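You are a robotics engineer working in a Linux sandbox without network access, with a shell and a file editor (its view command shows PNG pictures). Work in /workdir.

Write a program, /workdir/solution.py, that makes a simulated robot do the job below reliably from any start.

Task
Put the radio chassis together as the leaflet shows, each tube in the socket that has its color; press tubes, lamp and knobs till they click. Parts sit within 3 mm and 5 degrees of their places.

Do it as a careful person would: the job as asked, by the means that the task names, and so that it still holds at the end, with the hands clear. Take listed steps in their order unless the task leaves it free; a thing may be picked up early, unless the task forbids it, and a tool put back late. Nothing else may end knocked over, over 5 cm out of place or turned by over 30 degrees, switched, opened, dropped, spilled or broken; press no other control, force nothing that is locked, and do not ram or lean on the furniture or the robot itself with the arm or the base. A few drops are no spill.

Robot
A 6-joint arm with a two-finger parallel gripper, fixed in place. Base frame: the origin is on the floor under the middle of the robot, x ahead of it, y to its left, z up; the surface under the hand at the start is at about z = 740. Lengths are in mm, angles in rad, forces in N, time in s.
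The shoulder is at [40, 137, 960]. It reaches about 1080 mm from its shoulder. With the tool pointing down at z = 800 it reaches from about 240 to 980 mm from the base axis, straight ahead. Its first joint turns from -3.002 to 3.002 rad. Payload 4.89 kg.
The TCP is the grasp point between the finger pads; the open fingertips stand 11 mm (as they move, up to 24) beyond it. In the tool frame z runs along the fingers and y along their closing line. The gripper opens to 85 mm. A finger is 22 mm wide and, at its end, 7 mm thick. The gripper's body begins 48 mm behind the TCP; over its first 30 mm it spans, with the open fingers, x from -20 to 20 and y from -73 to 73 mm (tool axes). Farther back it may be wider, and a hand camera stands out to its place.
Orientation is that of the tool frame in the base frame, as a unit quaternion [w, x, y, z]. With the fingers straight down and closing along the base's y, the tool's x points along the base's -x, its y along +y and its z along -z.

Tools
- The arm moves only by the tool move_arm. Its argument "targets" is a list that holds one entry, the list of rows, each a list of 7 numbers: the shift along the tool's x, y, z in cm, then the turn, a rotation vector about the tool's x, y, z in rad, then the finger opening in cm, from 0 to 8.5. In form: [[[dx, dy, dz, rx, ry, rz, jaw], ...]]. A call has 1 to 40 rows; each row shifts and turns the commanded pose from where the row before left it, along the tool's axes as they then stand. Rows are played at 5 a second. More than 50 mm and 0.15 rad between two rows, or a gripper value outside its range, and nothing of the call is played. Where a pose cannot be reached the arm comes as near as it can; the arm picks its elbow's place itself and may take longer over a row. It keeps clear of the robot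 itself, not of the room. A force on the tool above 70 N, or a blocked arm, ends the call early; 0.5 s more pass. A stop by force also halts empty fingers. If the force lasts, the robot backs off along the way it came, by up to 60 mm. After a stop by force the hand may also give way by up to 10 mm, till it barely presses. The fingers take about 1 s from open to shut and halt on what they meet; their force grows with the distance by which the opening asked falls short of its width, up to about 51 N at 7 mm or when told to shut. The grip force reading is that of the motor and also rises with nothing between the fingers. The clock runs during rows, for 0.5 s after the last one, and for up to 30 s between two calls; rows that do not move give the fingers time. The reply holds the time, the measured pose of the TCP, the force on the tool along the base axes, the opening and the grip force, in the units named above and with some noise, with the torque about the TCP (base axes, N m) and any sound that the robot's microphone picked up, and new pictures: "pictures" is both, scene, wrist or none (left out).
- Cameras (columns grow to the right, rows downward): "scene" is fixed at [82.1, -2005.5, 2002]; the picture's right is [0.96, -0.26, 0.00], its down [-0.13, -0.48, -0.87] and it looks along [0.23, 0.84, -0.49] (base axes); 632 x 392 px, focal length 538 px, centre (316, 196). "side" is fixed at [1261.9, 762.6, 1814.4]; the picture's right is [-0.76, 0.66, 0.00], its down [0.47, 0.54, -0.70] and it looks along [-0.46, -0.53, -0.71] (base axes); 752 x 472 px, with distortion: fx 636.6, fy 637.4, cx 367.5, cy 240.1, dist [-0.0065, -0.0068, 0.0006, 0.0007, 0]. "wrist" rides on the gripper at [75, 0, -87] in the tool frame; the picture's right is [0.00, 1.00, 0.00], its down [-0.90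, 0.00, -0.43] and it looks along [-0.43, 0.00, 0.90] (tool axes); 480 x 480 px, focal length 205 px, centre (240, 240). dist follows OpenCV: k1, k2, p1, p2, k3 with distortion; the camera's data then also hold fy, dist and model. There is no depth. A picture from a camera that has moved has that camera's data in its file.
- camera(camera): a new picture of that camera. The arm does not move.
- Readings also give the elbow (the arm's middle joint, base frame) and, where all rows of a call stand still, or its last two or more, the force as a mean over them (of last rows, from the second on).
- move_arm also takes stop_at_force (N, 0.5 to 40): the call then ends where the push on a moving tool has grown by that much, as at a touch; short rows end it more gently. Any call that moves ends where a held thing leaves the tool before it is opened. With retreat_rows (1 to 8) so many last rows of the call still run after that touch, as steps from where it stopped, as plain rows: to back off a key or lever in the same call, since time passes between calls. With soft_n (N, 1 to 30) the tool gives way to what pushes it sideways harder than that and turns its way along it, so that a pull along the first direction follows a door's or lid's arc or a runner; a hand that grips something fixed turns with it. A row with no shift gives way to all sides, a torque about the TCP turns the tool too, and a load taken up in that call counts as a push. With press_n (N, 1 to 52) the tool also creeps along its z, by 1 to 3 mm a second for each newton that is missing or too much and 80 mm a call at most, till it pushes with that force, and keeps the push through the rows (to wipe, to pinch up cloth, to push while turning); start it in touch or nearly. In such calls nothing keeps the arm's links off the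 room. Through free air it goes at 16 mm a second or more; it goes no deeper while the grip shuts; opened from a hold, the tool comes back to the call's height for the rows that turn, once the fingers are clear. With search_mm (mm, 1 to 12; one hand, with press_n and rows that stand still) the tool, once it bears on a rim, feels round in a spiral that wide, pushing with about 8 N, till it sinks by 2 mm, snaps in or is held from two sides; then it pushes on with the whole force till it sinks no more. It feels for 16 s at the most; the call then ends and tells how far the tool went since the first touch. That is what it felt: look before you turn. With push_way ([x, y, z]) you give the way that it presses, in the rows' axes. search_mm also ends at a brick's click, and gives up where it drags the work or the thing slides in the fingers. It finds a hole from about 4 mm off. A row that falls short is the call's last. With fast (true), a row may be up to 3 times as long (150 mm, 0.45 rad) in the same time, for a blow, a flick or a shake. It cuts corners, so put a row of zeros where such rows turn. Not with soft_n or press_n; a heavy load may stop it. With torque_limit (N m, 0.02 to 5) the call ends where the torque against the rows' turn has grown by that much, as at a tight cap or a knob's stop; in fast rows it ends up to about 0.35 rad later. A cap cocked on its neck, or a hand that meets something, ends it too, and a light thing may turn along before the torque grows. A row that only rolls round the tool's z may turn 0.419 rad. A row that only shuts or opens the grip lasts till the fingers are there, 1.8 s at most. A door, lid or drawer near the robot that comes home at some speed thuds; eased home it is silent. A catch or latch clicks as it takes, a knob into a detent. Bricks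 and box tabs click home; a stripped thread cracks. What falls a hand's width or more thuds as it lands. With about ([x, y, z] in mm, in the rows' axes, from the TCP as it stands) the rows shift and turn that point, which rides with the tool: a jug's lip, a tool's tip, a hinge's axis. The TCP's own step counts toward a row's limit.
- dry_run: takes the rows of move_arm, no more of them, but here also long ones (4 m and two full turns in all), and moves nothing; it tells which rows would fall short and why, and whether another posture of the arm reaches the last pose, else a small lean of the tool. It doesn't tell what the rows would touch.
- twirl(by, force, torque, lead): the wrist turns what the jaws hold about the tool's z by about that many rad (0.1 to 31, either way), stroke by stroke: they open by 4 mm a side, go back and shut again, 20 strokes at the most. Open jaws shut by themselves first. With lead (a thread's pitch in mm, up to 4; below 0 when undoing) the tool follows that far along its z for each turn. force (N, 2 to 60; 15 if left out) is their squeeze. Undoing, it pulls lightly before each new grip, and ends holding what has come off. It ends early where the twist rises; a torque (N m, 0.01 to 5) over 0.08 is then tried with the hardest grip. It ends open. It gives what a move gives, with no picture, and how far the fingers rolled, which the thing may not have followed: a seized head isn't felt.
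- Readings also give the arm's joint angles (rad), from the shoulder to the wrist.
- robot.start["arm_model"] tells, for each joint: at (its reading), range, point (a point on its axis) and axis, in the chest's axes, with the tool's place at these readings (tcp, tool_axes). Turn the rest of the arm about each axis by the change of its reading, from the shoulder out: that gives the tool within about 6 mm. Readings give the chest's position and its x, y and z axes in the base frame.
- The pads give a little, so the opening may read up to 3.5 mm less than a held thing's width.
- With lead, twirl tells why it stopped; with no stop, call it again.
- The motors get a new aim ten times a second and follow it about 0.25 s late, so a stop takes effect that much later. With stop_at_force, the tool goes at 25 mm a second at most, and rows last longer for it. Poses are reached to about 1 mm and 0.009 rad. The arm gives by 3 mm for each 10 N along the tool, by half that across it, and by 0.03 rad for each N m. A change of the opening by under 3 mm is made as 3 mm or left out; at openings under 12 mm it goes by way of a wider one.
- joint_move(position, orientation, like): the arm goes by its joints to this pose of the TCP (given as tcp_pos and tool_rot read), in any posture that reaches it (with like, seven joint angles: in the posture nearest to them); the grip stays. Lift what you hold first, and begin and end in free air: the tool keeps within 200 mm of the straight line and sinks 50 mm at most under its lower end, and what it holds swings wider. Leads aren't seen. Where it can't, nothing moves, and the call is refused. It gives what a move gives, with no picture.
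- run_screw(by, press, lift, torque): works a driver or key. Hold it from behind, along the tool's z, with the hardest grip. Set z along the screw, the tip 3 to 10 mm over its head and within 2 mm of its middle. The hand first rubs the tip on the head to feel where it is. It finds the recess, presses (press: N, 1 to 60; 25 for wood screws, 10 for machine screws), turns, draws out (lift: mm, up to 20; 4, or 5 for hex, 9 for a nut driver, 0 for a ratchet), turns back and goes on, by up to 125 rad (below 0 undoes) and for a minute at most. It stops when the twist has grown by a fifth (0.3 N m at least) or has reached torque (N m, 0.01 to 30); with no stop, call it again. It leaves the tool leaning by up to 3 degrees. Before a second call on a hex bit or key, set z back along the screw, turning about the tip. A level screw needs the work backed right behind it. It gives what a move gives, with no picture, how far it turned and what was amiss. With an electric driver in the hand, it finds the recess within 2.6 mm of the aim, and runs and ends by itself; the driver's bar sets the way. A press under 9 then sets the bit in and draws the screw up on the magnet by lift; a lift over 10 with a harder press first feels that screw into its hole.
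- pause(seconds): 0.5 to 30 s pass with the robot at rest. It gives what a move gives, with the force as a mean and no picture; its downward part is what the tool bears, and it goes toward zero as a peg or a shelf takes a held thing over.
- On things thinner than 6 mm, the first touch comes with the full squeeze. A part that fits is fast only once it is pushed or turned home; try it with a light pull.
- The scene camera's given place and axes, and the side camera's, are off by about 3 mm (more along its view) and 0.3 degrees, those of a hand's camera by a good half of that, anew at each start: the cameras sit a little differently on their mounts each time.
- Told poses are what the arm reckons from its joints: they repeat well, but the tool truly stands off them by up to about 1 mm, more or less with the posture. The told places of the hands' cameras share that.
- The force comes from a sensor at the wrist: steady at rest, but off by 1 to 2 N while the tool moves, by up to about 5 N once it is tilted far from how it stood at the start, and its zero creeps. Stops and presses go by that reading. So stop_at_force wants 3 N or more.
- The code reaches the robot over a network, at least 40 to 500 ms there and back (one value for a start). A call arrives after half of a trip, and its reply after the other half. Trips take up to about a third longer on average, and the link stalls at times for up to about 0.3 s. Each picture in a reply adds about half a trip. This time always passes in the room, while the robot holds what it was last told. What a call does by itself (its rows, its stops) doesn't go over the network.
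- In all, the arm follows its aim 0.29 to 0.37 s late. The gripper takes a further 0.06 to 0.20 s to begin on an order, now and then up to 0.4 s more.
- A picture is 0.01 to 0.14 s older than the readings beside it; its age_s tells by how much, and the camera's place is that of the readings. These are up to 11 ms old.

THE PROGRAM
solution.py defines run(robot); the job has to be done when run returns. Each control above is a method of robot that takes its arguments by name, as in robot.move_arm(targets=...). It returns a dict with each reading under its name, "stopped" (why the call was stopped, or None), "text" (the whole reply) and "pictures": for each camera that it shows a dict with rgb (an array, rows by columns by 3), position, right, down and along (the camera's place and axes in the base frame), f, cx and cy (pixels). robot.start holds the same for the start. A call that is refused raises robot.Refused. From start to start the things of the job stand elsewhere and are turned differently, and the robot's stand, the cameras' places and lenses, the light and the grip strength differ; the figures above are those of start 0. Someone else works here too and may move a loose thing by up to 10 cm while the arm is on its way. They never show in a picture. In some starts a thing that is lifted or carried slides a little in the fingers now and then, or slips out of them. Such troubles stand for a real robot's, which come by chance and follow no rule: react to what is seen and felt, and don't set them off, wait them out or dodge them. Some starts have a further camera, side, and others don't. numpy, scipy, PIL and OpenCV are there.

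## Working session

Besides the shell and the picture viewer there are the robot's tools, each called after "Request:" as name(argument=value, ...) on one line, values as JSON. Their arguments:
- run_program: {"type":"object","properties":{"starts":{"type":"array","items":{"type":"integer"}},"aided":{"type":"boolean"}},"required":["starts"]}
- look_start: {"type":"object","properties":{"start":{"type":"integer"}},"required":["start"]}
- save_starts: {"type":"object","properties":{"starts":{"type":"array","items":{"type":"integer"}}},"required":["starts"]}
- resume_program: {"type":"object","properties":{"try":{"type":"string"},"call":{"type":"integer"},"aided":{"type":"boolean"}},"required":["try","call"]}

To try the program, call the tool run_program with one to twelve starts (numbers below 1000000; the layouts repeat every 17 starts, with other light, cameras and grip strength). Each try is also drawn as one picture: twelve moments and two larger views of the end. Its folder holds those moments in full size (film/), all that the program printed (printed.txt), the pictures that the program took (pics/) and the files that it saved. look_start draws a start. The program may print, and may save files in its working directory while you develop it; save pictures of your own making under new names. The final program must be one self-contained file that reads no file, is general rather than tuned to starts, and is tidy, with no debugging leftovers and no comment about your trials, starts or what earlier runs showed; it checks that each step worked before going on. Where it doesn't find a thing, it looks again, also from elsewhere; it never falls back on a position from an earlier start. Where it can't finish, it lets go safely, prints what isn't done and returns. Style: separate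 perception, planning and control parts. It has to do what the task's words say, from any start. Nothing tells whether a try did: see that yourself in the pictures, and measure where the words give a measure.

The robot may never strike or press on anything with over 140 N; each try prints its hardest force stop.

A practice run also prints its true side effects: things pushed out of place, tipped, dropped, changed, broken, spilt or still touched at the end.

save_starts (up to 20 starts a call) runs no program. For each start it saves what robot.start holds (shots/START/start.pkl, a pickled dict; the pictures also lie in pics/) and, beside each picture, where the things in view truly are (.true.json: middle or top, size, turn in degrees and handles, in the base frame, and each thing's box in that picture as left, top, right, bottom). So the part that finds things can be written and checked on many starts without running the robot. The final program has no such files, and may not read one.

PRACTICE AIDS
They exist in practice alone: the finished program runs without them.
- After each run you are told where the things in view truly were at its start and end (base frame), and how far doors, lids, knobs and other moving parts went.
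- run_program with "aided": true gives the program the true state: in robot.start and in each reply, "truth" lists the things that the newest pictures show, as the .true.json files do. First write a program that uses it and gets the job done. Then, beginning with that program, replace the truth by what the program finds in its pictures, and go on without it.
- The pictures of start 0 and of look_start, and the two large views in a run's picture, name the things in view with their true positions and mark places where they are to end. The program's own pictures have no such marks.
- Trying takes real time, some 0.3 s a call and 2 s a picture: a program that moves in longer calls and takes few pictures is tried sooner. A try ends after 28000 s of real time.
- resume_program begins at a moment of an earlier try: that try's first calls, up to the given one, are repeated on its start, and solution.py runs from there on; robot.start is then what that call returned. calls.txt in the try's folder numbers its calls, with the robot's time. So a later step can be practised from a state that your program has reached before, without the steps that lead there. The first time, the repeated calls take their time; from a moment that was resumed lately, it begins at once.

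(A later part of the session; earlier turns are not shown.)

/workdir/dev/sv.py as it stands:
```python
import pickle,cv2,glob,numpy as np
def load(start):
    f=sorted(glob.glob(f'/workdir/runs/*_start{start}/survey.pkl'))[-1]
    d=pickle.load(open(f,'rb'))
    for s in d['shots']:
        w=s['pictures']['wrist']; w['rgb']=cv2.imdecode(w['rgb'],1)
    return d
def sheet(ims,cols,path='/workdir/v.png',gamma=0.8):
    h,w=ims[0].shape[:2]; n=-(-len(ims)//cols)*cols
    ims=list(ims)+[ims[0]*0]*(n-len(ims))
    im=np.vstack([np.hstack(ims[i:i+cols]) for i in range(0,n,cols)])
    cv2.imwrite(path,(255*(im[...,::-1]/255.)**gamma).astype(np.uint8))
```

View /workdir/v.png

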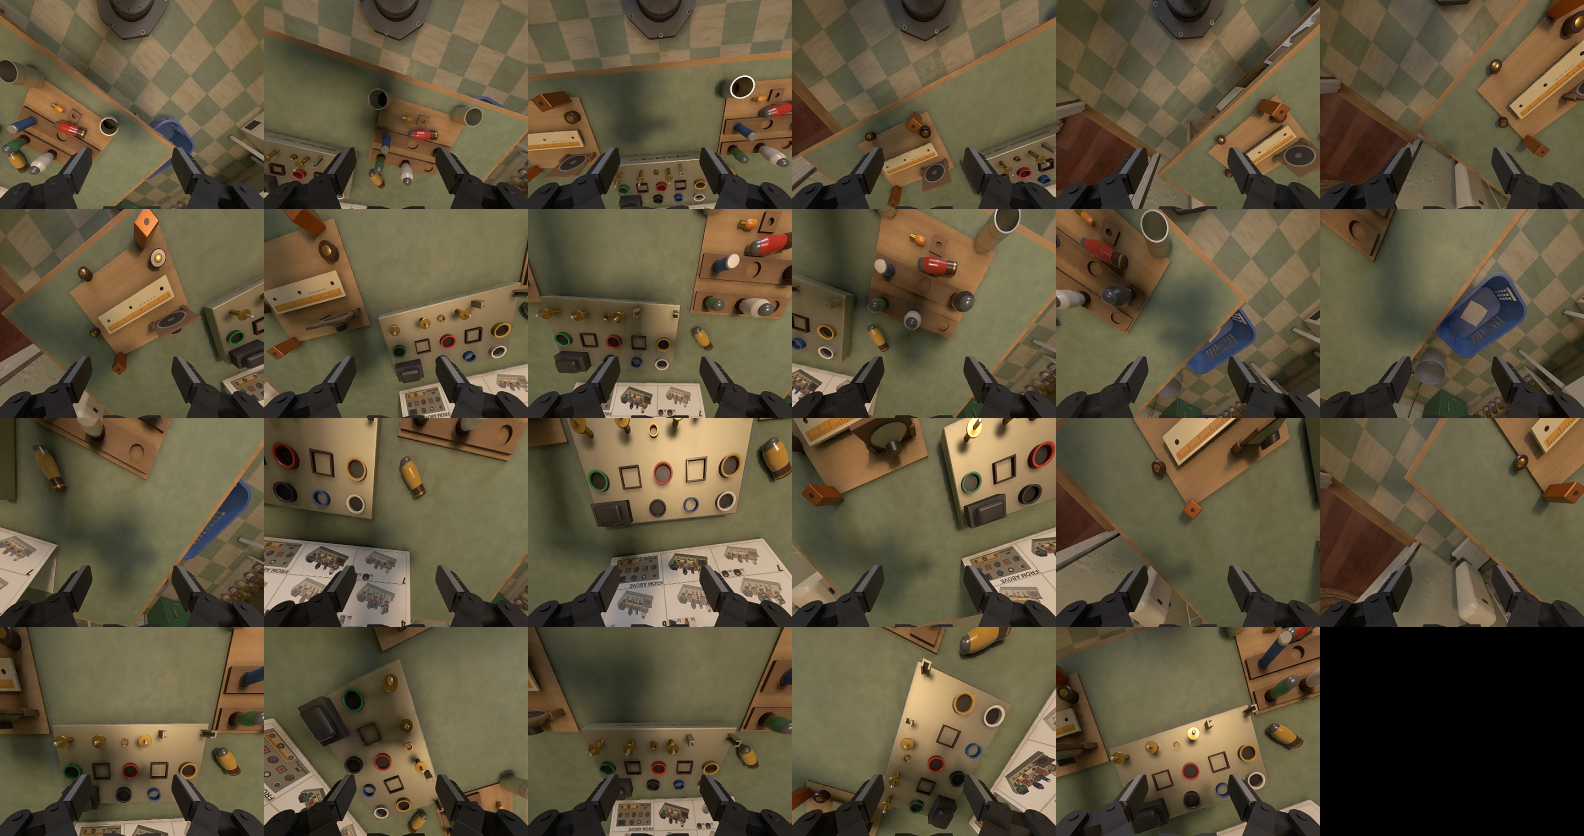

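Request:
run_program(starts=[103,104,122,106,107,108,109,110], aided=true)

```text
start 103: the program ran to its end; ended at 55 s after 24 calls; force stops 0; side effects: none; picture: runs/009_start103/film.png
truly, at the start (base frame, mm): radio chassis middle [788.0, -166.0, 785.0], turned -95.0 degrees; tube shield middle [509.0, 223.0, 775.0], turned 50.0 degrees; coil can middle [706.0, -525.0, 776.0], turned 63.0 degrees; tube shield middle [507.0, 100.0, 775.0], turned 147.0 degrees; coil can middle [639.0, -607.0, 754.0], turned 26.0 degrees; filter capacitor middle [572.0, 122.0, 779.0], turned 107.0 degrees; radio speaker middle [686.0, -397.0, 788.0], turned -90.0 degrees; dial plate middle [610.0, -455.0, 760.0], turned -90.0 degrees; gold radio tube middle [763.0, 209.0, 755.0], turned -12.0 degrees; red radio tube middle [685.0, 213.0, 785.0], turned -90.0 degrees; green radio tube middle [685.0, 57.0, 779.0], turned -90.0 degrees; white radio tube middle [791.0, 103.0, 758.0], turned 139.0 degrees; black radio tube middle [615.0, 213.0, 791.0], turned -90.0 degrees; dial lamp middle [501.0, 12.0, 747.0], turned 180.0 degrees; small radio knob middle [495.0, -541.0, 752.0], turned 155.0 degrees; large tuning knob middle [538.0, -358.0, 755.0], turned -76.0 degrees
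truly, at the end (base frame, mm): radio chassis middle [788.0, -166.0, 785.0], turned -95.0 degrees; tube shield middle [509.0, 223.0, 775.0], turned 50.0 degrees; coil can middle [706.0, -525.0, 776.0], turned 63.0 degrees; tube shield middle [507.0, 100.0, 775.0], turned 147.0 degrees; coil can middle [639.0, -607.0, 754.0], turned 26.0 degrees; filter capacitor middle [572.0, 122.0, 779.0], turned 107.0 degrees; radio speaker middle [686.0, -397.0, 788.0], turned -90.0 degrees; dial plate middle [610.0, -455.0, 760.0], turned -90.0 degrees; gold radio tube middle [763.0, 209.0, 755.0], turned -12.0 degrees; red radio tube middle [685.0, 213.0, 785.0], turned -90.0 degrees; green radio tube middle [685.0, 57.0, 779.0], turned -90.0 degrees; white radio tube middle [791.0, 103.0, 758.0], turned 139.0 degrees; black radio tube middle [615.0, 213.0, 791.0], turned -90.0 degrees; dial lamp middle [501.0, 12.0, 747.0], turned 180.0 degrees; small radio knob middle [495.0, -541.0, 752.0], turned 155.0 degrees; large tuning knob middle [538.0, -358.0, 755.0], turned -76.0 degrees
16

start 104: the program ran to its end; ended at 55 s after 24 calls; force stops 0; side effects: none; picture: runs/009_start104/film.png
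truly, at the start (base frame, mm): radio chassis middle [780.0, -160.0, 785.0], turned -95.0 degrees; tube shield middle [513.0, 257.0, 772.0], turned 11.0 degrees; coil can middle [682.0, -483.0, 776.0], turned -90.0 degrees; tube shield middle [508.0, 183.0, 775.0], turned -9.0 degrees; coil can middle [682.0, -545.0, 776.0], turned -90.0 degrees; filter capacitor middle [615.0, 57.0, 779.0], turned -90.0 degrees; radio speaker middle [686.0, -397.0, 788.0], turned -90.0 degrees; dial plate middle [610.0, -455.0, 760.0], turned -90.0 degrees; gold radio tube middle [615.0, 135.0, 785.0], turned -90.0 degrees; red radio tube middle [734.0, 71.0, 754.0], turned -7.0 degrees; green radio tube middle [685.0, 57.0, 779.0], turned -90.0 degrees; white radio tube middle [746.0, 153.0, 757.0], turned -17.0 degrees; black radio tube middle [615.0, 213.0, 791.0], turned -90.0 degrees; dial lamp middle [528.0, 29.0, 753.0], turned -179.0 degrees; small radio knob middle [537.0, -511.0, 755.0], turned 105.0 degrees; large tuning knob middle [500.0, -388.0, 754.0], turned 73.0 degrees
truly, at the end (base frame, mm): radio chassis middle [780.0, -160.0, 785.0], turned -95.0 degrees; tube shield middle [513.0, 257.0, 772.0], turned 11.0 degrees; coil can middle [682.0, -483.0, 776.0], turned -90.0 degrees; tube shield middle [508.0, 183.0, 775.0], turned -9.0 degrees; coil can middle [682.0, -545.0, 776.0], turned -90.0 degrees; filter capacitor middle [615.0, 57.0, 779.0], turned -90.0 degrees; radio speaker middle [686.0, -397.0, 788.0], turned -90.0 degrees; dial plate middle [610.0, -455.0, 760.0], turned -90.0 degrees; gold radio tube middle [615.0, 135.0, 785.0], turned -90.0 degrees; red radio tube middle [734.0, 71.0, 754.0], turned -7.0 degrees; green radio tube middle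 [685.0, 57.0, 779.0], turned -90.0 degrees; white radio tube middle [746.0, 153.0, 757.0], turned -17.0 degrees; black radio tube middle [615.0, 213.0, 791.0], turned -90.0 degrees; dial lamp middle [528.0, 29.0, 753.0], turned -179.0 degrees; small radio knob middle [537.0, -511.0, 755.0], turned 105.0 degrees; large tuning knob middle [500.0, -388.0, 754.0], turned 73.0 degrees
16

start 122: the program ran to its end; ended at 59 s after 24 calls; force stops 0; side effects: none; picture: runs/009_start122/film.png
truly, at the start (base frame, mm): radio chassis middle [804.0, -167.0, 785.0], turned -90.0 degrees; tube shield middle [489.0, 160.0, 772.0], turned 31.0 degrees; coil can middle [524.0, -520.0, 776.0], turned -143.0 degrees; tube shield middle [517.0, 84.0, 775.0], turned -100.0 degrees; coil can middle [568.0, -302.0, 754.0], turned -13.0 degrees; filter capacitor middle [580.0, 28.0, 779.0], turned -62.0 degrees; radio speaker middle [625.0, -266.0, 757.0], turned 0.0 degrees; dial plate middle [610.0, -455.0, 760.0], turned -90.0 degrees; gold radio tube middle [615.0, 135.0, 785.0], turned -90.0 degrees; red radio tube middle [685.0, 213.0, 785.0], turned -90.0 degrees; green radio tube middle [745.0, 183.0, 753.0], turned 15.0 degrees; white radio tube middle [813.0, 77.0, 758.0], turned 177.0 degrees; black radio tube middle [615.0, 213.0, 791.0], turned -90.0 degrees; dial lamp middle [678.0, 270.0, 747.0], turned 91.0 degrees; small radio knob middle [680.0, -574.0, 754.0], turned 31.0 degrees; large tuning knob middle [498.0, -439.0, 753.0], turned -103.0 degrees
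truly, at the end (base frame, mm): radio chassis middle [804.0, -167.0, 785.0], turned -90.0 degrees; tube shield middle [489.0, 160.0, 772.0], turned 31.0 degrees; coil can middle [524.0, -520.0, 776.0], turned -143.0 degrees; tube shield middle [517.0, 84.0, 775.0], turned -100.0 degrees; coil can middle [568.0, -302.0, 754.0], turned -13.0 degrees; filter capacitor middle [580.0, 28.0, 779.0], turned -62.0 degrees; radio speaker middle [625.0, -266.0, 757.0], turned 0.0 degrees; dial plate middle [610.0, -455.0, 760.0], turned -90.0 degrees; gold radio tube middle [615.0, 135.0, 785.0], turned -90.0 degrees; red radio tube middle [685.0, 213.0, 785.0], turned -90.0 degrees; green radio tube middle [745.0, 183.0, 753.0], turned 15.0 degrees; white radio tube middle [813.0, 77.0, 758.0], turned 177.0 degrees; black radio tube middle [615.0, 213.0, 791.0], turned -90.0 degrees; dial lamp middle [678.0, 270.0, 747.0], turned 91.0 degrees; small radio knob middle [680.0, -574.0, 754.0], turned 31.0 degrees; large tuning knob middle [498.0, -439.0, 753.0], turned -103.0 degrees
16

start 106: the program ran to its end; ended at 59 s after 24 calls; force stops 0; side effects: none; picture: runs/009_start106/film.png
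truly, at the start (base frame, mm): radio chassis middle [857.0, -102.0, 785.0], turned -94.0 degrees; tube shield middle [597.0, 293.0, 775.0], turned 44.0 degrees; coil can middle [735.0, -451.0, 776.0], turned -14.0 degrees; tube shield middle [588.0, 77.0, 775.0], turned 81.0 degrees; coil can middle [574.0, -432.0, 776.0], turned -28.0 degrees; filter capacitor middle [665.0, 107.0, 779.0], turned -90.0 degrees; radio speaker middle [736.0, -347.0, 788.0], turned -90.0 degrees; dial plate middle [660.0, -405.0, 760.0], turned -90.0 degrees; gold radio tube middle [665.0, 185.0, 785.0], turned -90.0 degrees; red radio tube middle [735.0, 263.0, 785.0], turned -90.0 degrees; green radio tube middle [827.0, 175.0, 753.0], turned 143.0 degrees; white radio tube middle [846.0, 112.0, 758.0], turned 150.0 degrees; black radio tube middle [665.0, 263.0, 791.0], turned -90.0 degrees; dial lamp middle [559.0, 189.0, 753.0], turned -52.0 degrees; small radio knob middle [637.0, -530.0, 752.0], turned -2.0 degrees; large tuning knob middle [596.0, -284.0, 754.0], turned 107.0 degrees
truly, at the end (base frame, mm): radio chassis middle [857.0, -102.0, 785.0], turned -94.0 degrees; tube shield middle [597.0, 293.0, 775.0], turned 44.0 degrees; coil can middle [735.0, -451.0, 776.0], turned -14.0 degrees; tube shield middle [588.0, 77.0, 775.0], turned 81.0 degrees; coil can middle [574.0, -432.0, 776.0], turned -28.0 degrees; filter capacitor middle [665.0, 107.0, 779.0], turned -90.0 degrees; radio speaker middle [736.0, -347.0, 788.0], turned -90.0 degrees; dial plate middle [660.0, -405.0, 760.0], turned -90.0 degrees; gold radio tube middle [665.0, 185.0, 785.0], turned -90.0 degrees; red radio tube middle [735.0, 263.0, 785.0], turned -90.0 degrees; green radio tube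 middle [827.0, 175.0, 753.0], turned 143.0 degrees; white radio tube middle [846.0, 112.0, 758.0], turned 150.0 degrees; black radio tube middle [665.0, 263.0, 791.0], turned -90.0 degrees; dial lamp middle [559.0, 189.0, 753.0], turned -52.0 degrees; small radio knob middle [637.0, -530.0, 752.0], turned -2.0 degrees; large tuning knob middle [596.0, -284.0, 754.0], turned 107.0 degrees
16

start 107: the program ran to its end; ended at 53 s after 24 calls; force stops 0; side effects: none; picture: runs/009_start107/film.png
truly, at the start (base frame, mm): radio chassis middle [947.0, -61.0, 785.0], turned -94.0 degrees; tube shield middle [700.0, 270.0, 775.0], turned 12.0 degrees; coil can middle [751.0, -520.0, 754.0], turned 32.0 degrees; tube shield middle [680.0, 133.0, 775.0], turned -160.0 degrees; coil can middle [832.0, -445.0, 776.0], turned -90.0 degrees; filter capacitor middle [897.0, 259.0, 773.0], turned 145.0 degrees; radio speaker middle [836.0, -297.0, 788.0], turned -90.0 degrees; dial plate middle [760.0, -355.0, 760.0], turned -90.0 degrees; gold radio tube middle [765.0, 235.0, 785.0], turned -90.0 degrees; red radio tube middle [834.0, 313.0, 785.0], turned -90.0 degrees; green radio tube middle [895.0, 200.0, 753.0], turned -177.0 degrees; white radio tube middle [835.0, 235.0, 789.0], turned -90.0 degrees; black radio tube middle [892.0, 326.0, 762.0], turned 19.0 degrees; dial lamp middle [821.0, 367.0, 747.0], turned 93.0 degrees; small radio knob middle [701.0, -356.0, 755.0], turned 92.0 degrees; large tuning knob middle [661.0, -294.0, 755.0], turned -145.0 degrees
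truly, at the end (base frame, mm): radio chassis middle [947.0, -61.0, 785.0], turned -94.0 degrees; tube shield middle [700.0, 270.0, 775.0], turned 12.0 degrees; coil can middle [751.0, -520.0, 754.0], turned 32.0 degrees; tube shield middle [680.0, 133.0, 775.0], turned -160.0 degrees; coil can middle [832.0, -445.0, 776.0], turned -90.0 degrees; filter capacitor middle [897.0, 259.0, 773.0], turned 145.0 degrees; radio speaker middle [836.0, -297.0, 788.0], turned -90.0 degrees; dial plate middle [760.0, -355.0, 760.0], turned -90.0 degrees; gold radio tube middle [765.0, 235.0, 785.0], turned -90.0 degrees; red radio tube middle [834.0, 313.0, 785.0], turned -90.0 degrees; green radio tube middle [895.0, 200.0, 753.0], turned -177.0 degrees; white radio tube middle [835.0, 235.0, 789.0], turned -90.0 degrees; black radio tube middle [892.0, 326.0, 762.0], turned 19.0 degrees; small radio knob middle [701.0, -356.0, 755.0], turned 92.0 degrees; large tuning knob middle [661.0, -294.0, 755.0], turned -145.0 degrees; small radio knob middle [841.0, -396.0, 755.0], turned -80.0 degrees
STOP None True
20

start 108: the program ran to its end; ended at 60 s after 24 calls; force stops 0; side effects: none; picture: runs/009_start108/film.png
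truly, at the start (base frame, mm): radio chassis middle [896.0, -63.0, 785.0], turned -90.0 degrees; tube shield middle [610.0, 361.0, 772.0], turned 109.0 degrees; coil can middle [782.0, -383.0, 776.0], turned -90.0 degrees; tube shield middle [608.0, 204.0, 775.0], turned 18.0 degrees; coil can middle [793.0, -457.0, 776.0], turned 26.0 degrees; filter capacitor middle [665.0, 231.0, 779.0], turned 179.0 degrees; radio speaker middle [786.0, -297.0, 788.0], turned -90.0 degrees; dial plate middle [710.0, -355.0, 760.0], turned -90.0 degrees; gold radio tube middle [887.0, 330.0, 755.0], turned -171.0 degrees; red radio tube middle [785.0, 313.0, 785.0], turned -90.0 degrees; green radio tube middle [845.0, 256.0, 755.0], turned 50.0 degrees; white radio tube middle [785.0, 235.0, 789.0], turned -90.0 degrees; black radio tube middle [715.0, 313.0, 791.0], turned -90.0 degrees; dial lamp middle [589.0, 273.0, 747.0], turned 169.0 degrees; small radio knob middle [647.0, -231.0, 752.0], turned -33.0 degrees; large tuning knob middle [631.0, -379.0, 755.0], turned 176.0 degrees
truly, at the end (base frame, mm): radio chassis middle [896.0, -63.0, 785.0], turned -90.0 degrees; tube shield middle [610.0, 361.0, 772.0], turned 109.0 degrees; coil can middle [782.0, -383.0, 776.0], turned -90.0 degrees; tube shield middle [608.0, 204.0, 775.0], turned 18.0 degrees; coil can middle [793.0, -457.0, 776.0], turned 26.0 degrees; filter capacitor middle [665.0, 231.0, 779.0], turned 179.0 degrees; radio speaker middle [786.0, -297.0, 788.0], turned -90.0 degrees; dial plate middle [710.0, -355.0, 760.0], turned -90.0 degrees; gold radio tube middle [887.0, 330.0, 755.0], turned -171.0 degrees; red radio tube middle [785.0, 313.0, 785.0], turned -90.0 degrees; green radio tube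 middle [845.0, 256.0, 755.0], turned 50.0 degrees; white radio tube middle [785.0, 235.0, 789.0], turned -90.0 degrees; black radio tube middle [715.0, 313.0, 791.0], turned -90.0 degrees; dial lamp middle [589.0, 273.0, 747.0], turned 169.0 degrees; small radio knob middle [647.0, -231.0, 752.0], turned -33.0 degrees; large tuning knob middle [631.0, -379.0, 755.0], turned 176.0 degrees
16

start 109: the program ran to its end; ended at 56 s after 24 calls; force stops 0; side effects: none; picture: runs/009_start109/film.png
truly, at the start (base frame, mm): radio chassis middle [899.0, -116.0, 785.0], turned -91.0 degrees; tube shield middle [647.0, 266.0, 775.0], turned -81.0 degrees; coil can middle [782.0, -433.0, 776.0], turned -90.0 degrees; tube shield middle [613.0, 136.0, 775.0], turned 140.0 degrees; coil can middle [801.0, -481.0, 776.0], turned -96.0 degrees; filter capacitor middle [838.0, 141.0, 773.0], turned 128.0 degrees; radio speaker middle [786.0, -347.0, 788.0], turned -90.0 degrees; dial plate middle [710.0, -405.0, 760.0], turned -90.0 degrees; gold radio tube middle [674.0, 203.0, 760.0], turned 4.0 degrees; red radio tube middle [785.0, 263.0, 785.0], turned -90.0 degrees; green radio tube middle [785.0, 107.0, 779.0], turned -90.0 degrees; white radio tube middle [872.0, 198.0, 758.0], turned -54.0 degrees; black radio tube middle [715.0, 263.0, 791.0], turned -90.0 degrees; dial lamp middle [665.0, 73.0, 753.0], turned 102.0 degrees; small radio knob middle [598.0, -402.0, 753.0], turned -173.0 degrees; large tuning knob middle [594.0, -343.0, 753.0], turned -24.0 degrees
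truly, at the end (base frame, mm): radio chassis middle [899.0, -116.0, 785.0], turned -91.0 degrees; tube shield middle [647.0, 266.0, 775.0], turned -81.0 degrees; coil can middle [782.0, -433.0, 776.0], turned -90.0 degrees; tube shield middle [613.0, 136.0, 775.0], turned 140.0 degrees; coil can middle [801.0, -481.0, 776.0], turned -96.0 degrees; filter capacitor middle [838.0, 141.0, 773.0], turned 128.0 degrees; radio speaker middle [786.0, -347.0, 788.0], turned -90.0 degrees; dial plate middle [710.0, -405.0, 760.0], turned -90.0 degrees; gold radio tube middle [674.0, 203.0, 760.0], turned 4.0 degrees; red radio tube middle [785.0, 263.0, 785.0], turned -90.0 degrees; green radio tube middle [785.0, 107.0, 779.0], turned -90.0 degrees; white radio tube middle [872.0, 198.0, 758.0], turned -54.0 degrees; black radio tube middle [715.0, 263.0, 791.0], turned -90.0 degrees; dial lamp middle [665.0, 73.0, 753.0], turned 102.0 degrees; small radio knob middle [598.0, -402.0, 753.0], turned -173.0 degrees; large tuning knob middle [594.0, -343.0, 753.0], turned -24.0 degrees
16

start 110: the program ran to its end; ended at 54 s after 24 calls; force stops 0; side effects: none; picture: runs/009_start110/film.png
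truly, at the start (base frame, mm): radio chassis middle [847.0, -3.0, 785.0], turned -92.0 degrees; tube shield middle [590.0, 378.0, 775.0], turned -44.0 degrees; coil can middle [743.0, -344.0, 776.0], turned -72.0 degrees; tube shield middle [558.0, 169.0, 772.0], turned -109.0 degrees; coil can middle [534.0, -462.0, 754.0], turned -179.0 degrees; filter capacitor middle [665.0, 207.0, 779.0], turned -90.0 degrees; radio speaker middle [736.0, -247.0, 788.0], turned -90.0 degrees; dial plate middle [660.0, -305.0, 760.0], turned -90.0 degrees; gold radio tube middle [665.0, 285.0, 785.0], turned -90.0 degrees; red radio tube middle [797.0, 240.0, 755.0], turned 7.0 degrees; green radio tube middle [602.0, 235.0, 759.0], turned -92.0 degrees; white radio tube middle [863.0, 322.0, 758.0], turned 179.0 degrees; black radio tube middle [869.0, 434.0, 759.0], turned -148.0 degrees; dial lamp middle [549.0, 276.0, 749.0], turned -120.0 degrees; small radio knob middle [575.0, -362.0, 755.0], turned -107.0 degrees; large tuning knob middle [668.0, -178.0, 752.0], turned 18.0 degrees
truly, at the end (base frame, mm): radio chassis middle [847.0, -3.0, 785.0], turned -92.0 degrees; tube shield middle [590.0, 378.0, 775.0], turned -44.0 degrees; coil can middle [743.0, -344.0, 776.0], turned -72.0 degrees; tube shield middle [558.0, 169.0, 772.0], turned -109.0 degrees; coil can middle [534.0, -462.0, 754.0], turned -179.0 degrees; filter capacitor middle [665.0, 207.0, 779.0], turned -90.0 degrees; radio speaker middle [736.0, -247.0, 788.0], turned -90.0 degrees; dial plate middle [660.0, -305.0, 760.0], turned -90.0 degrees; gold radio tube middle [665.0, 285.0, 785.0], turned -90.0 degrees; red radio tube middle [797.0, 240.0, 755.0], turned 7.0 degrees; green radio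 tube middle [602.0, 235.0, 759.0], turned -92.0 degrees; white radio tube middle [863.0, 322.0, 758.0], turned 179.0 degrees; black radio tube middle [869.0, 434.0, 759.0], turned -148.0 degrees; dial lamp middle [549.0, 276.0, 749.0], turned -120.0 degrees; small radio knob middle [575.0, -362.0, 755.0], turned -107.0 degrees; large tuning knob middle [668.0, -178.0, 752.0], turned 18.0 degrees
16
```

Request:
run_program(starts=[111,112,113,114,115,116,117,118], aided=true)

```text
start 111: the program ran to its end; ended at 65 s after 24 calls; force stops 0; side effects: none; picture: runs/010_start111/film.png
truly, at the start (base frame, mm): radio chassis middle [939.0, -58.0, 785.0], turned -87.0 degrees; tube shield middle [688.0, 347.0, 775.0], turned 157.0 degrees; coil can middle [832.0, -383.0, 776.0], turned -90.0 degrees; tube shield middle [690.0, 160.0, 775.0], turned -90.0 degrees; coil can middle [832.0, -445.0, 776.0], turned -90.0 degrees; filter capacitor middle [801.0, 179.0, 779.0], turned -147.0 degrees; radio speaker middle [836.0, -297.0, 788.0], turned -90.0 degrees; dial plate middle [760.0, -355.0, 760.0], turned -90.0 degrees; gold radio tube middle [898.0, 315.0, 755.0], turned 18.0 degrees; red radio tube middle [941.0, 132.0, 755.0], turned 144.0 degrees; green radio tube middle [924.0, 202.0, 753.0], turned 126.0 degrees; white radio tube middle [835.0, 235.0, 789.0], turned -90.0 degrees; black radio tube middle [765.0, 313.0, 791.0], turned -90.0 degrees; dial lamp middle [669.0, 212.0, 753.0], turned 46.0 degrees; small radio knob middle [656.0, -465.0, 755.0], turned -7.0 degrees; large tuning knob middle [646.0, -346.0, 753.0], turned -103.0 degrees
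truly, at the end (base frame, mm): radio chassis middle [939.0, -58.0, 785.0], turned -87.0 degrees; tube shield middle [688.0, 347.0, 775.0], turned 157.0 degrees; coil can middle [832.0, -383.0, 776.0], turned -90.0 degrees; tube shield middle [690.0, 160.0, 775.0], turned -90.0 degrees; coil can middle [832.0, -445.0, 776.0], turned -90.0 degrees; filter capacitor middle [801.0, 179.0, 779.0], turned -147.0 degrees; radio speaker middle [836.0, -297.0, 788.0], turned -90.0 degrees; dial plate middle [760.0, -355.0, 760.0], turned -90.0 degrees; gold radio tube middle [898.0, 315.0, 755.0], turned 18.0 degrees; red radio tube middle [941.0, 132.0, 755.0], turned 144.0 degrees; green radio tube middle [924.0, 202.0, 753.0], turned 126.0 degrees; white radio tube middle [835.0, 235.0, 789.0], turned -90.0 degrees; black radio tube middle [765.0, 313.0, 791.0], turned -90.0 degrees; dial lamp middle [669.0, 212.0, 753.0], turned 46.0 degrees; small radio knob middle [656.0, -465.0, 755.0], turned -7.0 degrees; large tuning knob middle [646.0, -346.0, 753.0], turned -103.0 degrees
STOP None True
16

start 112: the program ran to its end; ended at 60 s after 24 calls; force stops 0; side effects: none; picture: runs/010_start112/film.png
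truly, at the start (base frame, mm): radio chassis middle [822.0, -68.0, 785.0], turned -87.0 degrees; tube shield middle [586.0, 333.0, 775.0], turned -91.0 degrees; coil can middle [719.0, -385.0, 776.0], turned -89.0 degrees; tube shield middle [586.0, 107.0, 773.0], turned -47.0 degrees; coil can middle [564.0, -372.0, 776.0], turned 164.0 degrees; filter capacitor middle [616.0, 240.0, 779.0], turned 4.0 degrees; radio speaker middle [722.0, -299.0, 788.0], turned -89.0 degrees; dial plate middle [647.0, -358.0, 760.0], turned -89.0 degrees; gold radio tube middle [787.0, 166.0, 754.0], turned -28.0 degrees; red radio tube middle [735.0, 313.0, 785.0], turned -90.0 degrees; green radio tube middle [735.0, 157.0, 779.0], turned -90.0 degrees; white radio tube middle [787.0, 292.0, 758.0], turned 172.0 degrees; black radio tube middle [665.0, 313.0, 791.0], turned -90.0 degrees; dial lamp middle [598.0, 209.0, 753.0], turned 53.0 degrees; small radio knob middle [576.0, -432.0, 755.0], turned -89.0 degrees; large tuning knob middle [585.0, -249.0, 755.0], turned 64.0 degrees
truly, at the end (base frame, mm): radio chassis middle [822.0, -68.0, 785.0], turned -87.0 degrees; tube shield middle [586.0, 333.0, 775.0], turned -91.0 degrees; coil can middle [719.0, -385.0, 776.0], turned -89.0 degrees; tube shield middle [586.0, 107.0, 773.0], turned -47.0 degrees; coil can middle [564.0, -372.0, 776.0], turned 164.0 degrees; filter capacitor middle [616.0, 240.0, 779.0], turned 4.0 degrees; radio speaker middle [722.0, -299.0, 788.0], turned -89.0 degrees; dial plate middle [647.0, -358.0, 760.0], turned -89.0 degrees; gold radio tube middle [787.0, 166.0, 754.0], turned -28.0 degrees; red radio tube middle [735.0, 313.0, 785.0], turned -90.0 degrees; green radio tube middle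 [735.0, 157.0, 779.0], turned -90.0 degrees; white radio tube middle [787.0, 292.0, 758.0], turned 172.0 degrees; black radio tube middle [665.0, 313.0, 791.0], turned -90.0 degrees; dial lamp middle [598.0, 209.0, 753.0], turned 53.0 degrees; large tuning knob middle [585.0, -249.0, 755.0], turned 64.0 degrees; small radio knob middle [572.0, -480.0, 753.0], turned -78.0 degrees
16

start 113: the program ran to its end; ended at 61 s after 24 calls; force stops 0; side effects: none; picture: runs/010_start113/film.png
truly, at the start (base frame, mm): radio chassis middle [799.0, -212.0, 785.0], turned -86.0 degrees; tube shield middle [517.0, 167.0, 775.0], turned 89.0 degrees; coil can middle [629.0, -677.0, 754.0], turned -139.0 degrees; tube shield middle [510.0, 21.0, 775.0], turned 75.0 degrees; coil can middle [682.0, -595.0, 776.0], turned -90.0 degrees; filter capacitor middle [580.0, -21.0, 779.0], turned -133.0 degrees; radio speaker middle [574.0, -316.0, 757.0], turned 4.0 degrees; dial plate middle [610.0, -505.0, 760.0], turned -90.0 degrees; gold radio tube middle [615.0, 85.0, 785.0], turned -90.0 degrees; red radio tube middle [749.0, 57.0, 754.0], turned 67.0 degrees; green radio tube middle [745.0, 168.0, 753.0], turned -136.0 degrees; white radio tube middle [685.0, 85.0, 789.0], turned -90.0 degrees; black radio tube middle [615.0, 163.0, 791.0], turned -90.0 degrees; dial lamp middle [509.0, 102.0, 753.0], turned -32.0 degrees; small radio knob middle [500.0, -608.0, 754.0], turned -43.0 degrees; large tuning knob middle [521.0, -435.0, 755.0], turned -99.0 degrees
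truly, at the end (base frame, mm): radio chassis middle [799.0, -212.0, 785.0], turned -86.0 degrees; tube shield middle [517.0, 167.0, 775.0], turned 89.0 degrees; coil can middle [629.0, -677.0, 754.0], turned -139.0 degrees; tube shield middle [510.0, 21.0, 775.0], turned 75.0 degrees; coil can middle [682.0, -595.0, 776.0], turned -90.0 degrees; filter capacitor middle [580.0, -21.0, 779.0], turned -133.0 degrees; radio speaker middle [574.0, -316.0, 757.0], turned 4.0 degrees; dial plate middle [610.0, -505.0, 760.0], turned -90.0 degrees; gold radio tube middle [615.0, 85.0, 785.0], turned -90.0 degrees; red radio tube middle [749.0, 57.0, 754.0], turned 67.0 degrees; green radio tube middle [745.0, 168.0, 753.0], turned -136.0 degrees; white radio tube middle [685.0, 85.0, 789.0], turned -90.0 degrees; black radio tube middle [615.0, 163.0, 791.0], turned -90.0 degrees; small radio knob middle [500.0, -608.0, 754.0], turned -43.0 degrees; large tuning knob middle [521.0, -435.0, 755.0], turned -99.0 degrees; small radio knob middle [509.0, -480.0, 755.0], turned -174.0 degrees
17

start 114: the program ran to its end; ended at 61 s after 24 calls; force stops 0; side effects: none; picture: runs/010_start114/film.png
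truly, at the start (base frame, mm): radio chassis middle [819.0, -116.0, 785.0], turned -93.0 degrees; tube shield middle [544.0, 303.0, 772.0], turned -2.0 degrees; coil can middle [753.0, -451.0, 776.0], turned -6.0 degrees; tube shield middle [544.0, 119.0, 773.0], turned -103.0 degrees; coil can middle [732.0, -495.0, 776.0], turned -90.0 degrees; filter capacitor middle [702.0, 117.0, 779.0], turned -168.0 degrees; radio speaker middle [736.0, -347.0, 788.0], turned -90.0 degrees; dial plate middle [660.0, -405.0, 760.0], turned -90.0 degrees; gold radio tube middle [665.0, 185.0, 785.0], turned -90.0 degrees; red radio tube middle [735.0, 263.0, 785.0], turned -90.0 degrees; green radio tube middle [842.0, 62.0, 753.0], turned 137.0 degrees; white radio tube middle [866.0, 204.0, 758.0], turned -160.0 degrees; black radio tube middle [665.0, 263.0, 791.0], turned -90.0 degrees; dial lamp middle [612.0, 73.0, 753.0], turned -61.0 degrees; small radio knob middle [566.0, -519.0, 755.0], turned -156.0 degrees; large tuning knob middle [547.0, -303.0, 753.0], turned -63.0 degrees
truly, at the end (base frame, mm): radio chassis middle [819.0, -116.0, 785.0], turned -93.0 degrees; tube shield middle [544.0, 303.0, 772.0], turned -2.0 degrees; coil can middle [753.0, -451.0, 776.0], turned -6.0 degrees; tube shield middle [544.0, 119.0, 773.0], turned -103.0 degrees; coil can middle [732.0, -495.0, 776.0], turned -90.0 degrees; filter capacitor middle [702.0, 117.0, 779.0], turned -168.0 degrees; radio speaker middle [736.0, -347.0, 788.0], turned -90.0 degrees; dial plate middle [660.0, -405.0, 760.0], turned -90.0 degrees; gold radio tube middle [665.0, 185.0, 785.0], turned -90.0 degrees; red radio tube middle [735.0, 263.0, 785.0], turned -90.0 degrees; green radio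 tube middle [842.0, 62.0, 753.0], turned 137.0 degrees; white radio tube middle [866.0, 204.0, 758.0], turned -160.0 degrees; black radio tube middle [665.0, 263.0, 791.0], turned -90.0 degrees; dial lamp middle [612.0, 73.0, 753.0], turned -61.0 degrees; small radio knob middle [566.0, -519.0, 755.0], turned -156.0 degrees; large tuning knob middle [547.0, -303.0, 753.0], turned -63.0 degrees
16

start 115: the program ran to its end; ended at 60 s after 24 calls; force stops 0; side effects: none; picture: runs/010_start115/film.png
truly, at the start (base frame, mm): radio chassis middle [887.0, -13.0, 785.0], turned -93.0 degrees; tube shield middle [606.0, 401.0, 772.0], turned -159.0 degrees; coil can middle [853.0, -383.0, 754.0], turned -3.0 degrees; tube shield middle [649.0, 242.0, 775.0], turned -80.0 degrees; coil can middle [749.0, -427.0, 776.0], turned -177.0 degrees; filter capacitor middle [657.0, 334.0, 779.0], turned 169.0 degrees; radio speaker middle [782.0, -254.0, 788.0], turned -89.0 degrees; dial plate middle [708.0, -314.0, 760.0], turned -89.0 degrees; gold radio tube middle [786.0, 284.0, 785.0], turned 130.0 degrees; red radio tube middle [785.0, 363.0, 785.0], turned -90.0 degrees; green radio tube middle [848.0, 255.0, 754.0], turned 59.0 degrees; white radio tube middle [855.0, 338.0, 758.0], turned -4.0 degrees; black radio tube middle [715.0, 363.0, 791.0], turned -90.0 degrees; dial lamp middle [590.0, 179.0, 747.0], turned 167.0 degrees; small radio knob middle [657.0, -426.0, 755.0], turned -152.0 degrees; large tuning knob middle [614.0, -265.0, 755.0], turned 107.0 degrees
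truly, at the end (base frame, mm): radio chassis middle [887.0, -13.0, 785.0], turned -93.0 degrees; tube shield middle [606.0, 401.0, 772.0], turned -159.0 degrees; coil can middle [853.0, -383.0, 754.0], turned -3.0 degrees; tube shield middle [649.0, 242.0, 775.0], turned -80.0 degrees; coil can middle [749.0, -427.0, 776.0], turned -177.0 degrees; filter capacitor middle [657.0, 334.0, 779.0], turned 169.0 degrees; radio speaker middle [782.0, -254.0, 788.0], turned -89.0 degrees; dial plate middle [708.0, -314.0, 760.0], turned -89.0 degrees; gold radio tube middle [786.0, 284.0, 785.0], turned 130.0 degrees; red radio tube middle [785.0, 363.0, 785.0], turned -90.0 degrees; green radio tube middle [848.0, 255.0, 754.0], turned 59.0 degrees; white radio tube middle [855.0, 338.0, 758.0], turned -4.0 degrees; black radio tube middle [715.0, 363.0, 791.0], turned -90.0 degrees; dial lamp middle [590.0, 179.0, 747.0], turned 167.0 degrees; small radio knob middle [657.0, -426.0, 755.0], turned -152.0 degrees; large tuning knob middle [614.0, -265.0, 755.0], turned 107.0 degrees
16

start 116: the program ran to its end; ended at 55 s after 24 calls; force stops 0; side effects: none; picture: runs/010_start116/film.png
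truly, at the start (base frame, mm): radio chassis middle [795.0, -113.0, 785.0], turned -84.0 degrees; tube shield middle [540.0, 260.0, 775.0], turned -90.0 degrees; coil can middle [682.0, -433.0, 776.0], turned -90.0 degrees; tube shield middle [536.0, 122.0, 775.0], turned 125.0 degrees; coil can middle [643.0, -564.0, 754.0], turned -38.0 degrees; filter capacitor middle [580.0, 181.0, 779.0], turned -131.0 degrees; radio speaker middle [686.0, -347.0, 788.0], turned -90.0 degrees; dial plate middle [610.0, -405.0, 760.0], turned -90.0 degrees; gold radio tube middle [738.0, 273.0, 754.0], turned 5.0 degrees; red radio tube middle [748.0, 203.0, 754.0], turned -47.0 degrees; green radio tube middle [746.0, 156.0, 753.0], turned -32.0 degrees; white radio tube middle [685.0, 185.0, 789.0], turned -90.0 degrees; black radio tube middle [615.0, 263.0, 791.0], turned -90.0 degrees; dial lamp middle [540.0, 185.0, 761.0], turned -90.0 degrees; small radio knob middle [540.0, -493.0, 755.0], turned 58.0 degrees; large tuning knob middle [516.0, -294.0, 755.0], turned 141.0 degrees
truly, at the end (base frame, mm): radio chassis middle [795.0, -113.0, 785.0], turned -84.0 degrees; tube shield middle [540.0, 260.0, 775.0], turned -90.0 degrees; coil can middle [682.0, -433.0, 776.0], turned -90.0 degrees; tube shield middle [536.0, 122.0, 775.0], turned 125.0 degrees; coil can middle [643.0, -564.0, 754.0], turned -38.0 degrees; filter capacitor middle [580.0, 181.0, 779.0], turned -131.0 degrees; radio speaker middle [686.0, -347.0, 788.0], turned -90.0 degrees; dial plate middle [610.0, -405.0, 760.0], turned -90.0 degrees; gold radio tube middle [738.0, 273.0, 754.0], turned 5.0 degrees; red radio tube middle [748.0, 203.0, 754.0], turned -47.0 degrees; green radio tube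 middle [746.0, 156.0, 753.0], turned -32.0 degrees; white radio tube middle [685.0, 185.0, 789.0], turned -90.0 degrees; black radio tube middle [615.0, 263.0, 791.0], turned -90.0 degrees; dial lamp middle [540.0, 185.0, 761.0], turned -90.0 degrees; small radio knob middle [540.0, -493.0, 755.0], turned 58.0 degrees; large tuning knob middle [516.0, -294.0, 755.0], turned 141.0 degrees
16

start 117: the program ran to its end; ended at 62 s after 24 calls; force stops 0; side effects: none; picture: runs/010_start117/film.png
truly, at the start (base frame, mm): radio chassis middle [769.0, -162.0, 785.0], turned -95.0 degrees; tube shield middle [495.0, 238.0, 772.0], turned -105.0 degrees; coil can middle [711.0, -495.0, 776.0], turned -171.0 degrees; tube shield middle [509.0, 87.0, 775.0], turned 103.0 degrees; coil can middle [751.0, -552.0, 754.0], turned -170.0 degrees; filter capacitor middle [556.0, 33.0, 779.0], turned -95.0 degrees; radio speaker middle [686.0, -397.0, 788.0], turned -90.0 degrees; dial plate middle [610.0, -455.0, 760.0], turned -90.0 degrees; gold radio tube middle [743.0, 77.0, 755.0], turned -81.0 degrees; red radio tube middle [734.0, 222.0, 754.0], turned 149.0 degrees; green radio tube middle [685.0, 57.0, 779.0], turned -90.0 degrees; white radio tube middle [685.0, 135.0, 789.0], turned -90.0 degrees; black radio tube middle [570.0, 109.0, 766.0], turned -166.0 degrees; dial lamp middle [530.0, 182.0, 753.0], turned -68.0 degrees; small radio knob middle [534.0, -542.0, 755.0], turned 145.0 degrees; large tuning knob middle [509.0, -459.0, 755.0], turned -70.0 degrees
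truly, at the end (base frame, mm): radio chassis middle [769.0, -162.0, 785.0], turned -95.0 degrees; tube shield middle [495.0, 238.0, 772.0], turned -105.0 degrees; coil can middle [711.0, -495.0, 776.0], turned -171.0 degrees; tube shield middle [509.0, 87.0, 775.0], turned 103.0 degrees; coil can middle [751.0, -552.0, 754.0], turned -170.0 degrees; filter capacitor middle [556.0, 33.0, 779.0], turned -95.0 degrees; radio speaker middle [686.0, -397.0, 788.0], turned -90.0 degrees; dial plate middle [610.0, -455.0, 760.0], turned -90.0 degrees; gold radio tube middle [743.0, 77.0, 755.0], turned -81.0 degrees; red radio tube middle [734.0, 222.0, 754.0], turned 149.0 degrees; green radio tube middle [685.0, 57.0, 779.0], turned -90.0 degrees; white radio tube middle [685.0, 135.0, 789.0], turned -90.0 degrees; black radio tube middle [570.0, 109.0, 766.0], turned -166.0 degrees; small radio knob middle [534.0, -542.0, 755.0], turned 145.0 degrees; large tuning knob middle [509.0, -459.0, 755.0], turned -70.0 degrees; small radio knob middle [531.0, -329.0, 752.0], turned 66.0 degrees
17

start 118: the program ran to its end; ended at 53 s after 24 calls; force stops 0; side effects: none; picture: runs/010_start118/film.png
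truly, at the start (base frame, mm): radio chassis middle [951.0, -123.0, 785.0], turned -89.0 degrees; tube shield middle [654.0, 277.0, 775.0], turned 85.0 degrees; coil can middle [832.0, -433.0, 776.0], turned -90.0 degrees; tube shield middle [669.0, 144.0, 775.0], turned -91.0 degrees; coil can middle [857.0, -510.0, 776.0], turned -25.0 degrees; filter capacitor middle [758.0, 113.0, 779.0], turned -91.0 degrees; radio speaker middle [836.0, -347.0, 788.0], turned -90.0 degrees; dial plate middle [760.0, -405.0, 760.0], turned -90.0 degrees; gold radio tube middle [713.0, 219.0, 760.0], turned 11.0 degrees; red radio tube middle [933.0, 93.0, 755.0], turned 126.0 degrees; green radio tube middle [828.0, 112.0, 779.0], turned -91.0 degrees; white radio tube middle [829.0, 190.0, 789.0], turned -91.0 degrees; black radio tube middle [795.0, 270.0, 791.0], turned 76.0 degrees; dial lamp middle [697.0, 64.0, 747.0], turned 141.0 degrees; small radio knob middle [648.0, -457.0, 753.0], turned 57.0 degrees; large tuning knob middle [695.0, -405.0, 755.0], turned 89.0 degrees
truly, at the end (base frame, mm): radio chassis middle [951.0, -123.0, 785.0], turned -89.0 degrees; tube shield middle [654.0, 277.0, 775.0], turned 85.0 degrees; coil can middle [832.0, -433.0, 776.0], turned -90.0 degrees; tube shield middle [669.0, 144.0, 775.0], turned -91.0 degrees; coil can middle [857.0, -510.0, 776.0], turned -25.0 degrees; filter capacitor middle [758.0, 113.0, 779.0], turned -91.0 degrees; radio speaker middle [836.0, -347.0, 788.0], turned -90.0 degrees; dial plate middle [760.0, -405.0, 760.0], turned -90.0 degrees; gold radio tube middle [713.0, 219.0, 760.0], turned 11.0 degrees; red radio tube middle [933.0, 93.0, 755.0], turned 126.0 degrees; green radio tube middle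 [828.0, 112.0, 779.0], turned -91.0 degrees; white radio tube middle [829.0, 190.0, 789.0], turned -91.0 degrees; black radio tube middle [795.0, 270.0, 791.0], turned 76.0 degrees; dial lamp middle [697.0, 64.0, 747.0], turned 141.0 degrees; small radio knob middle [648.0, -457.0, 753.0], turned 57.0 degrees; large tuning knob middle [695.0, -405.0, 755.0], turned 89.0 degrees
STOP None True
16
```

```bash
cd /workdir && python - <<'E'
import sys; sys.path.insert(0,'/workdir/dev')
from sv import *
S=[102,103,104,122]+list(range(106,119))
ims=[]
for s in S:
    d=load(s); im=d['shots'][8]['pictures']['wrist']['rgb'][:300]
    ims.append(cv2.resize(im,None,fx=.8,fy=.8,interpolation=cv2.INTER_AREA))
sheet(ims[:16],4,gamma=1)
E
```

```text
(no output)
```

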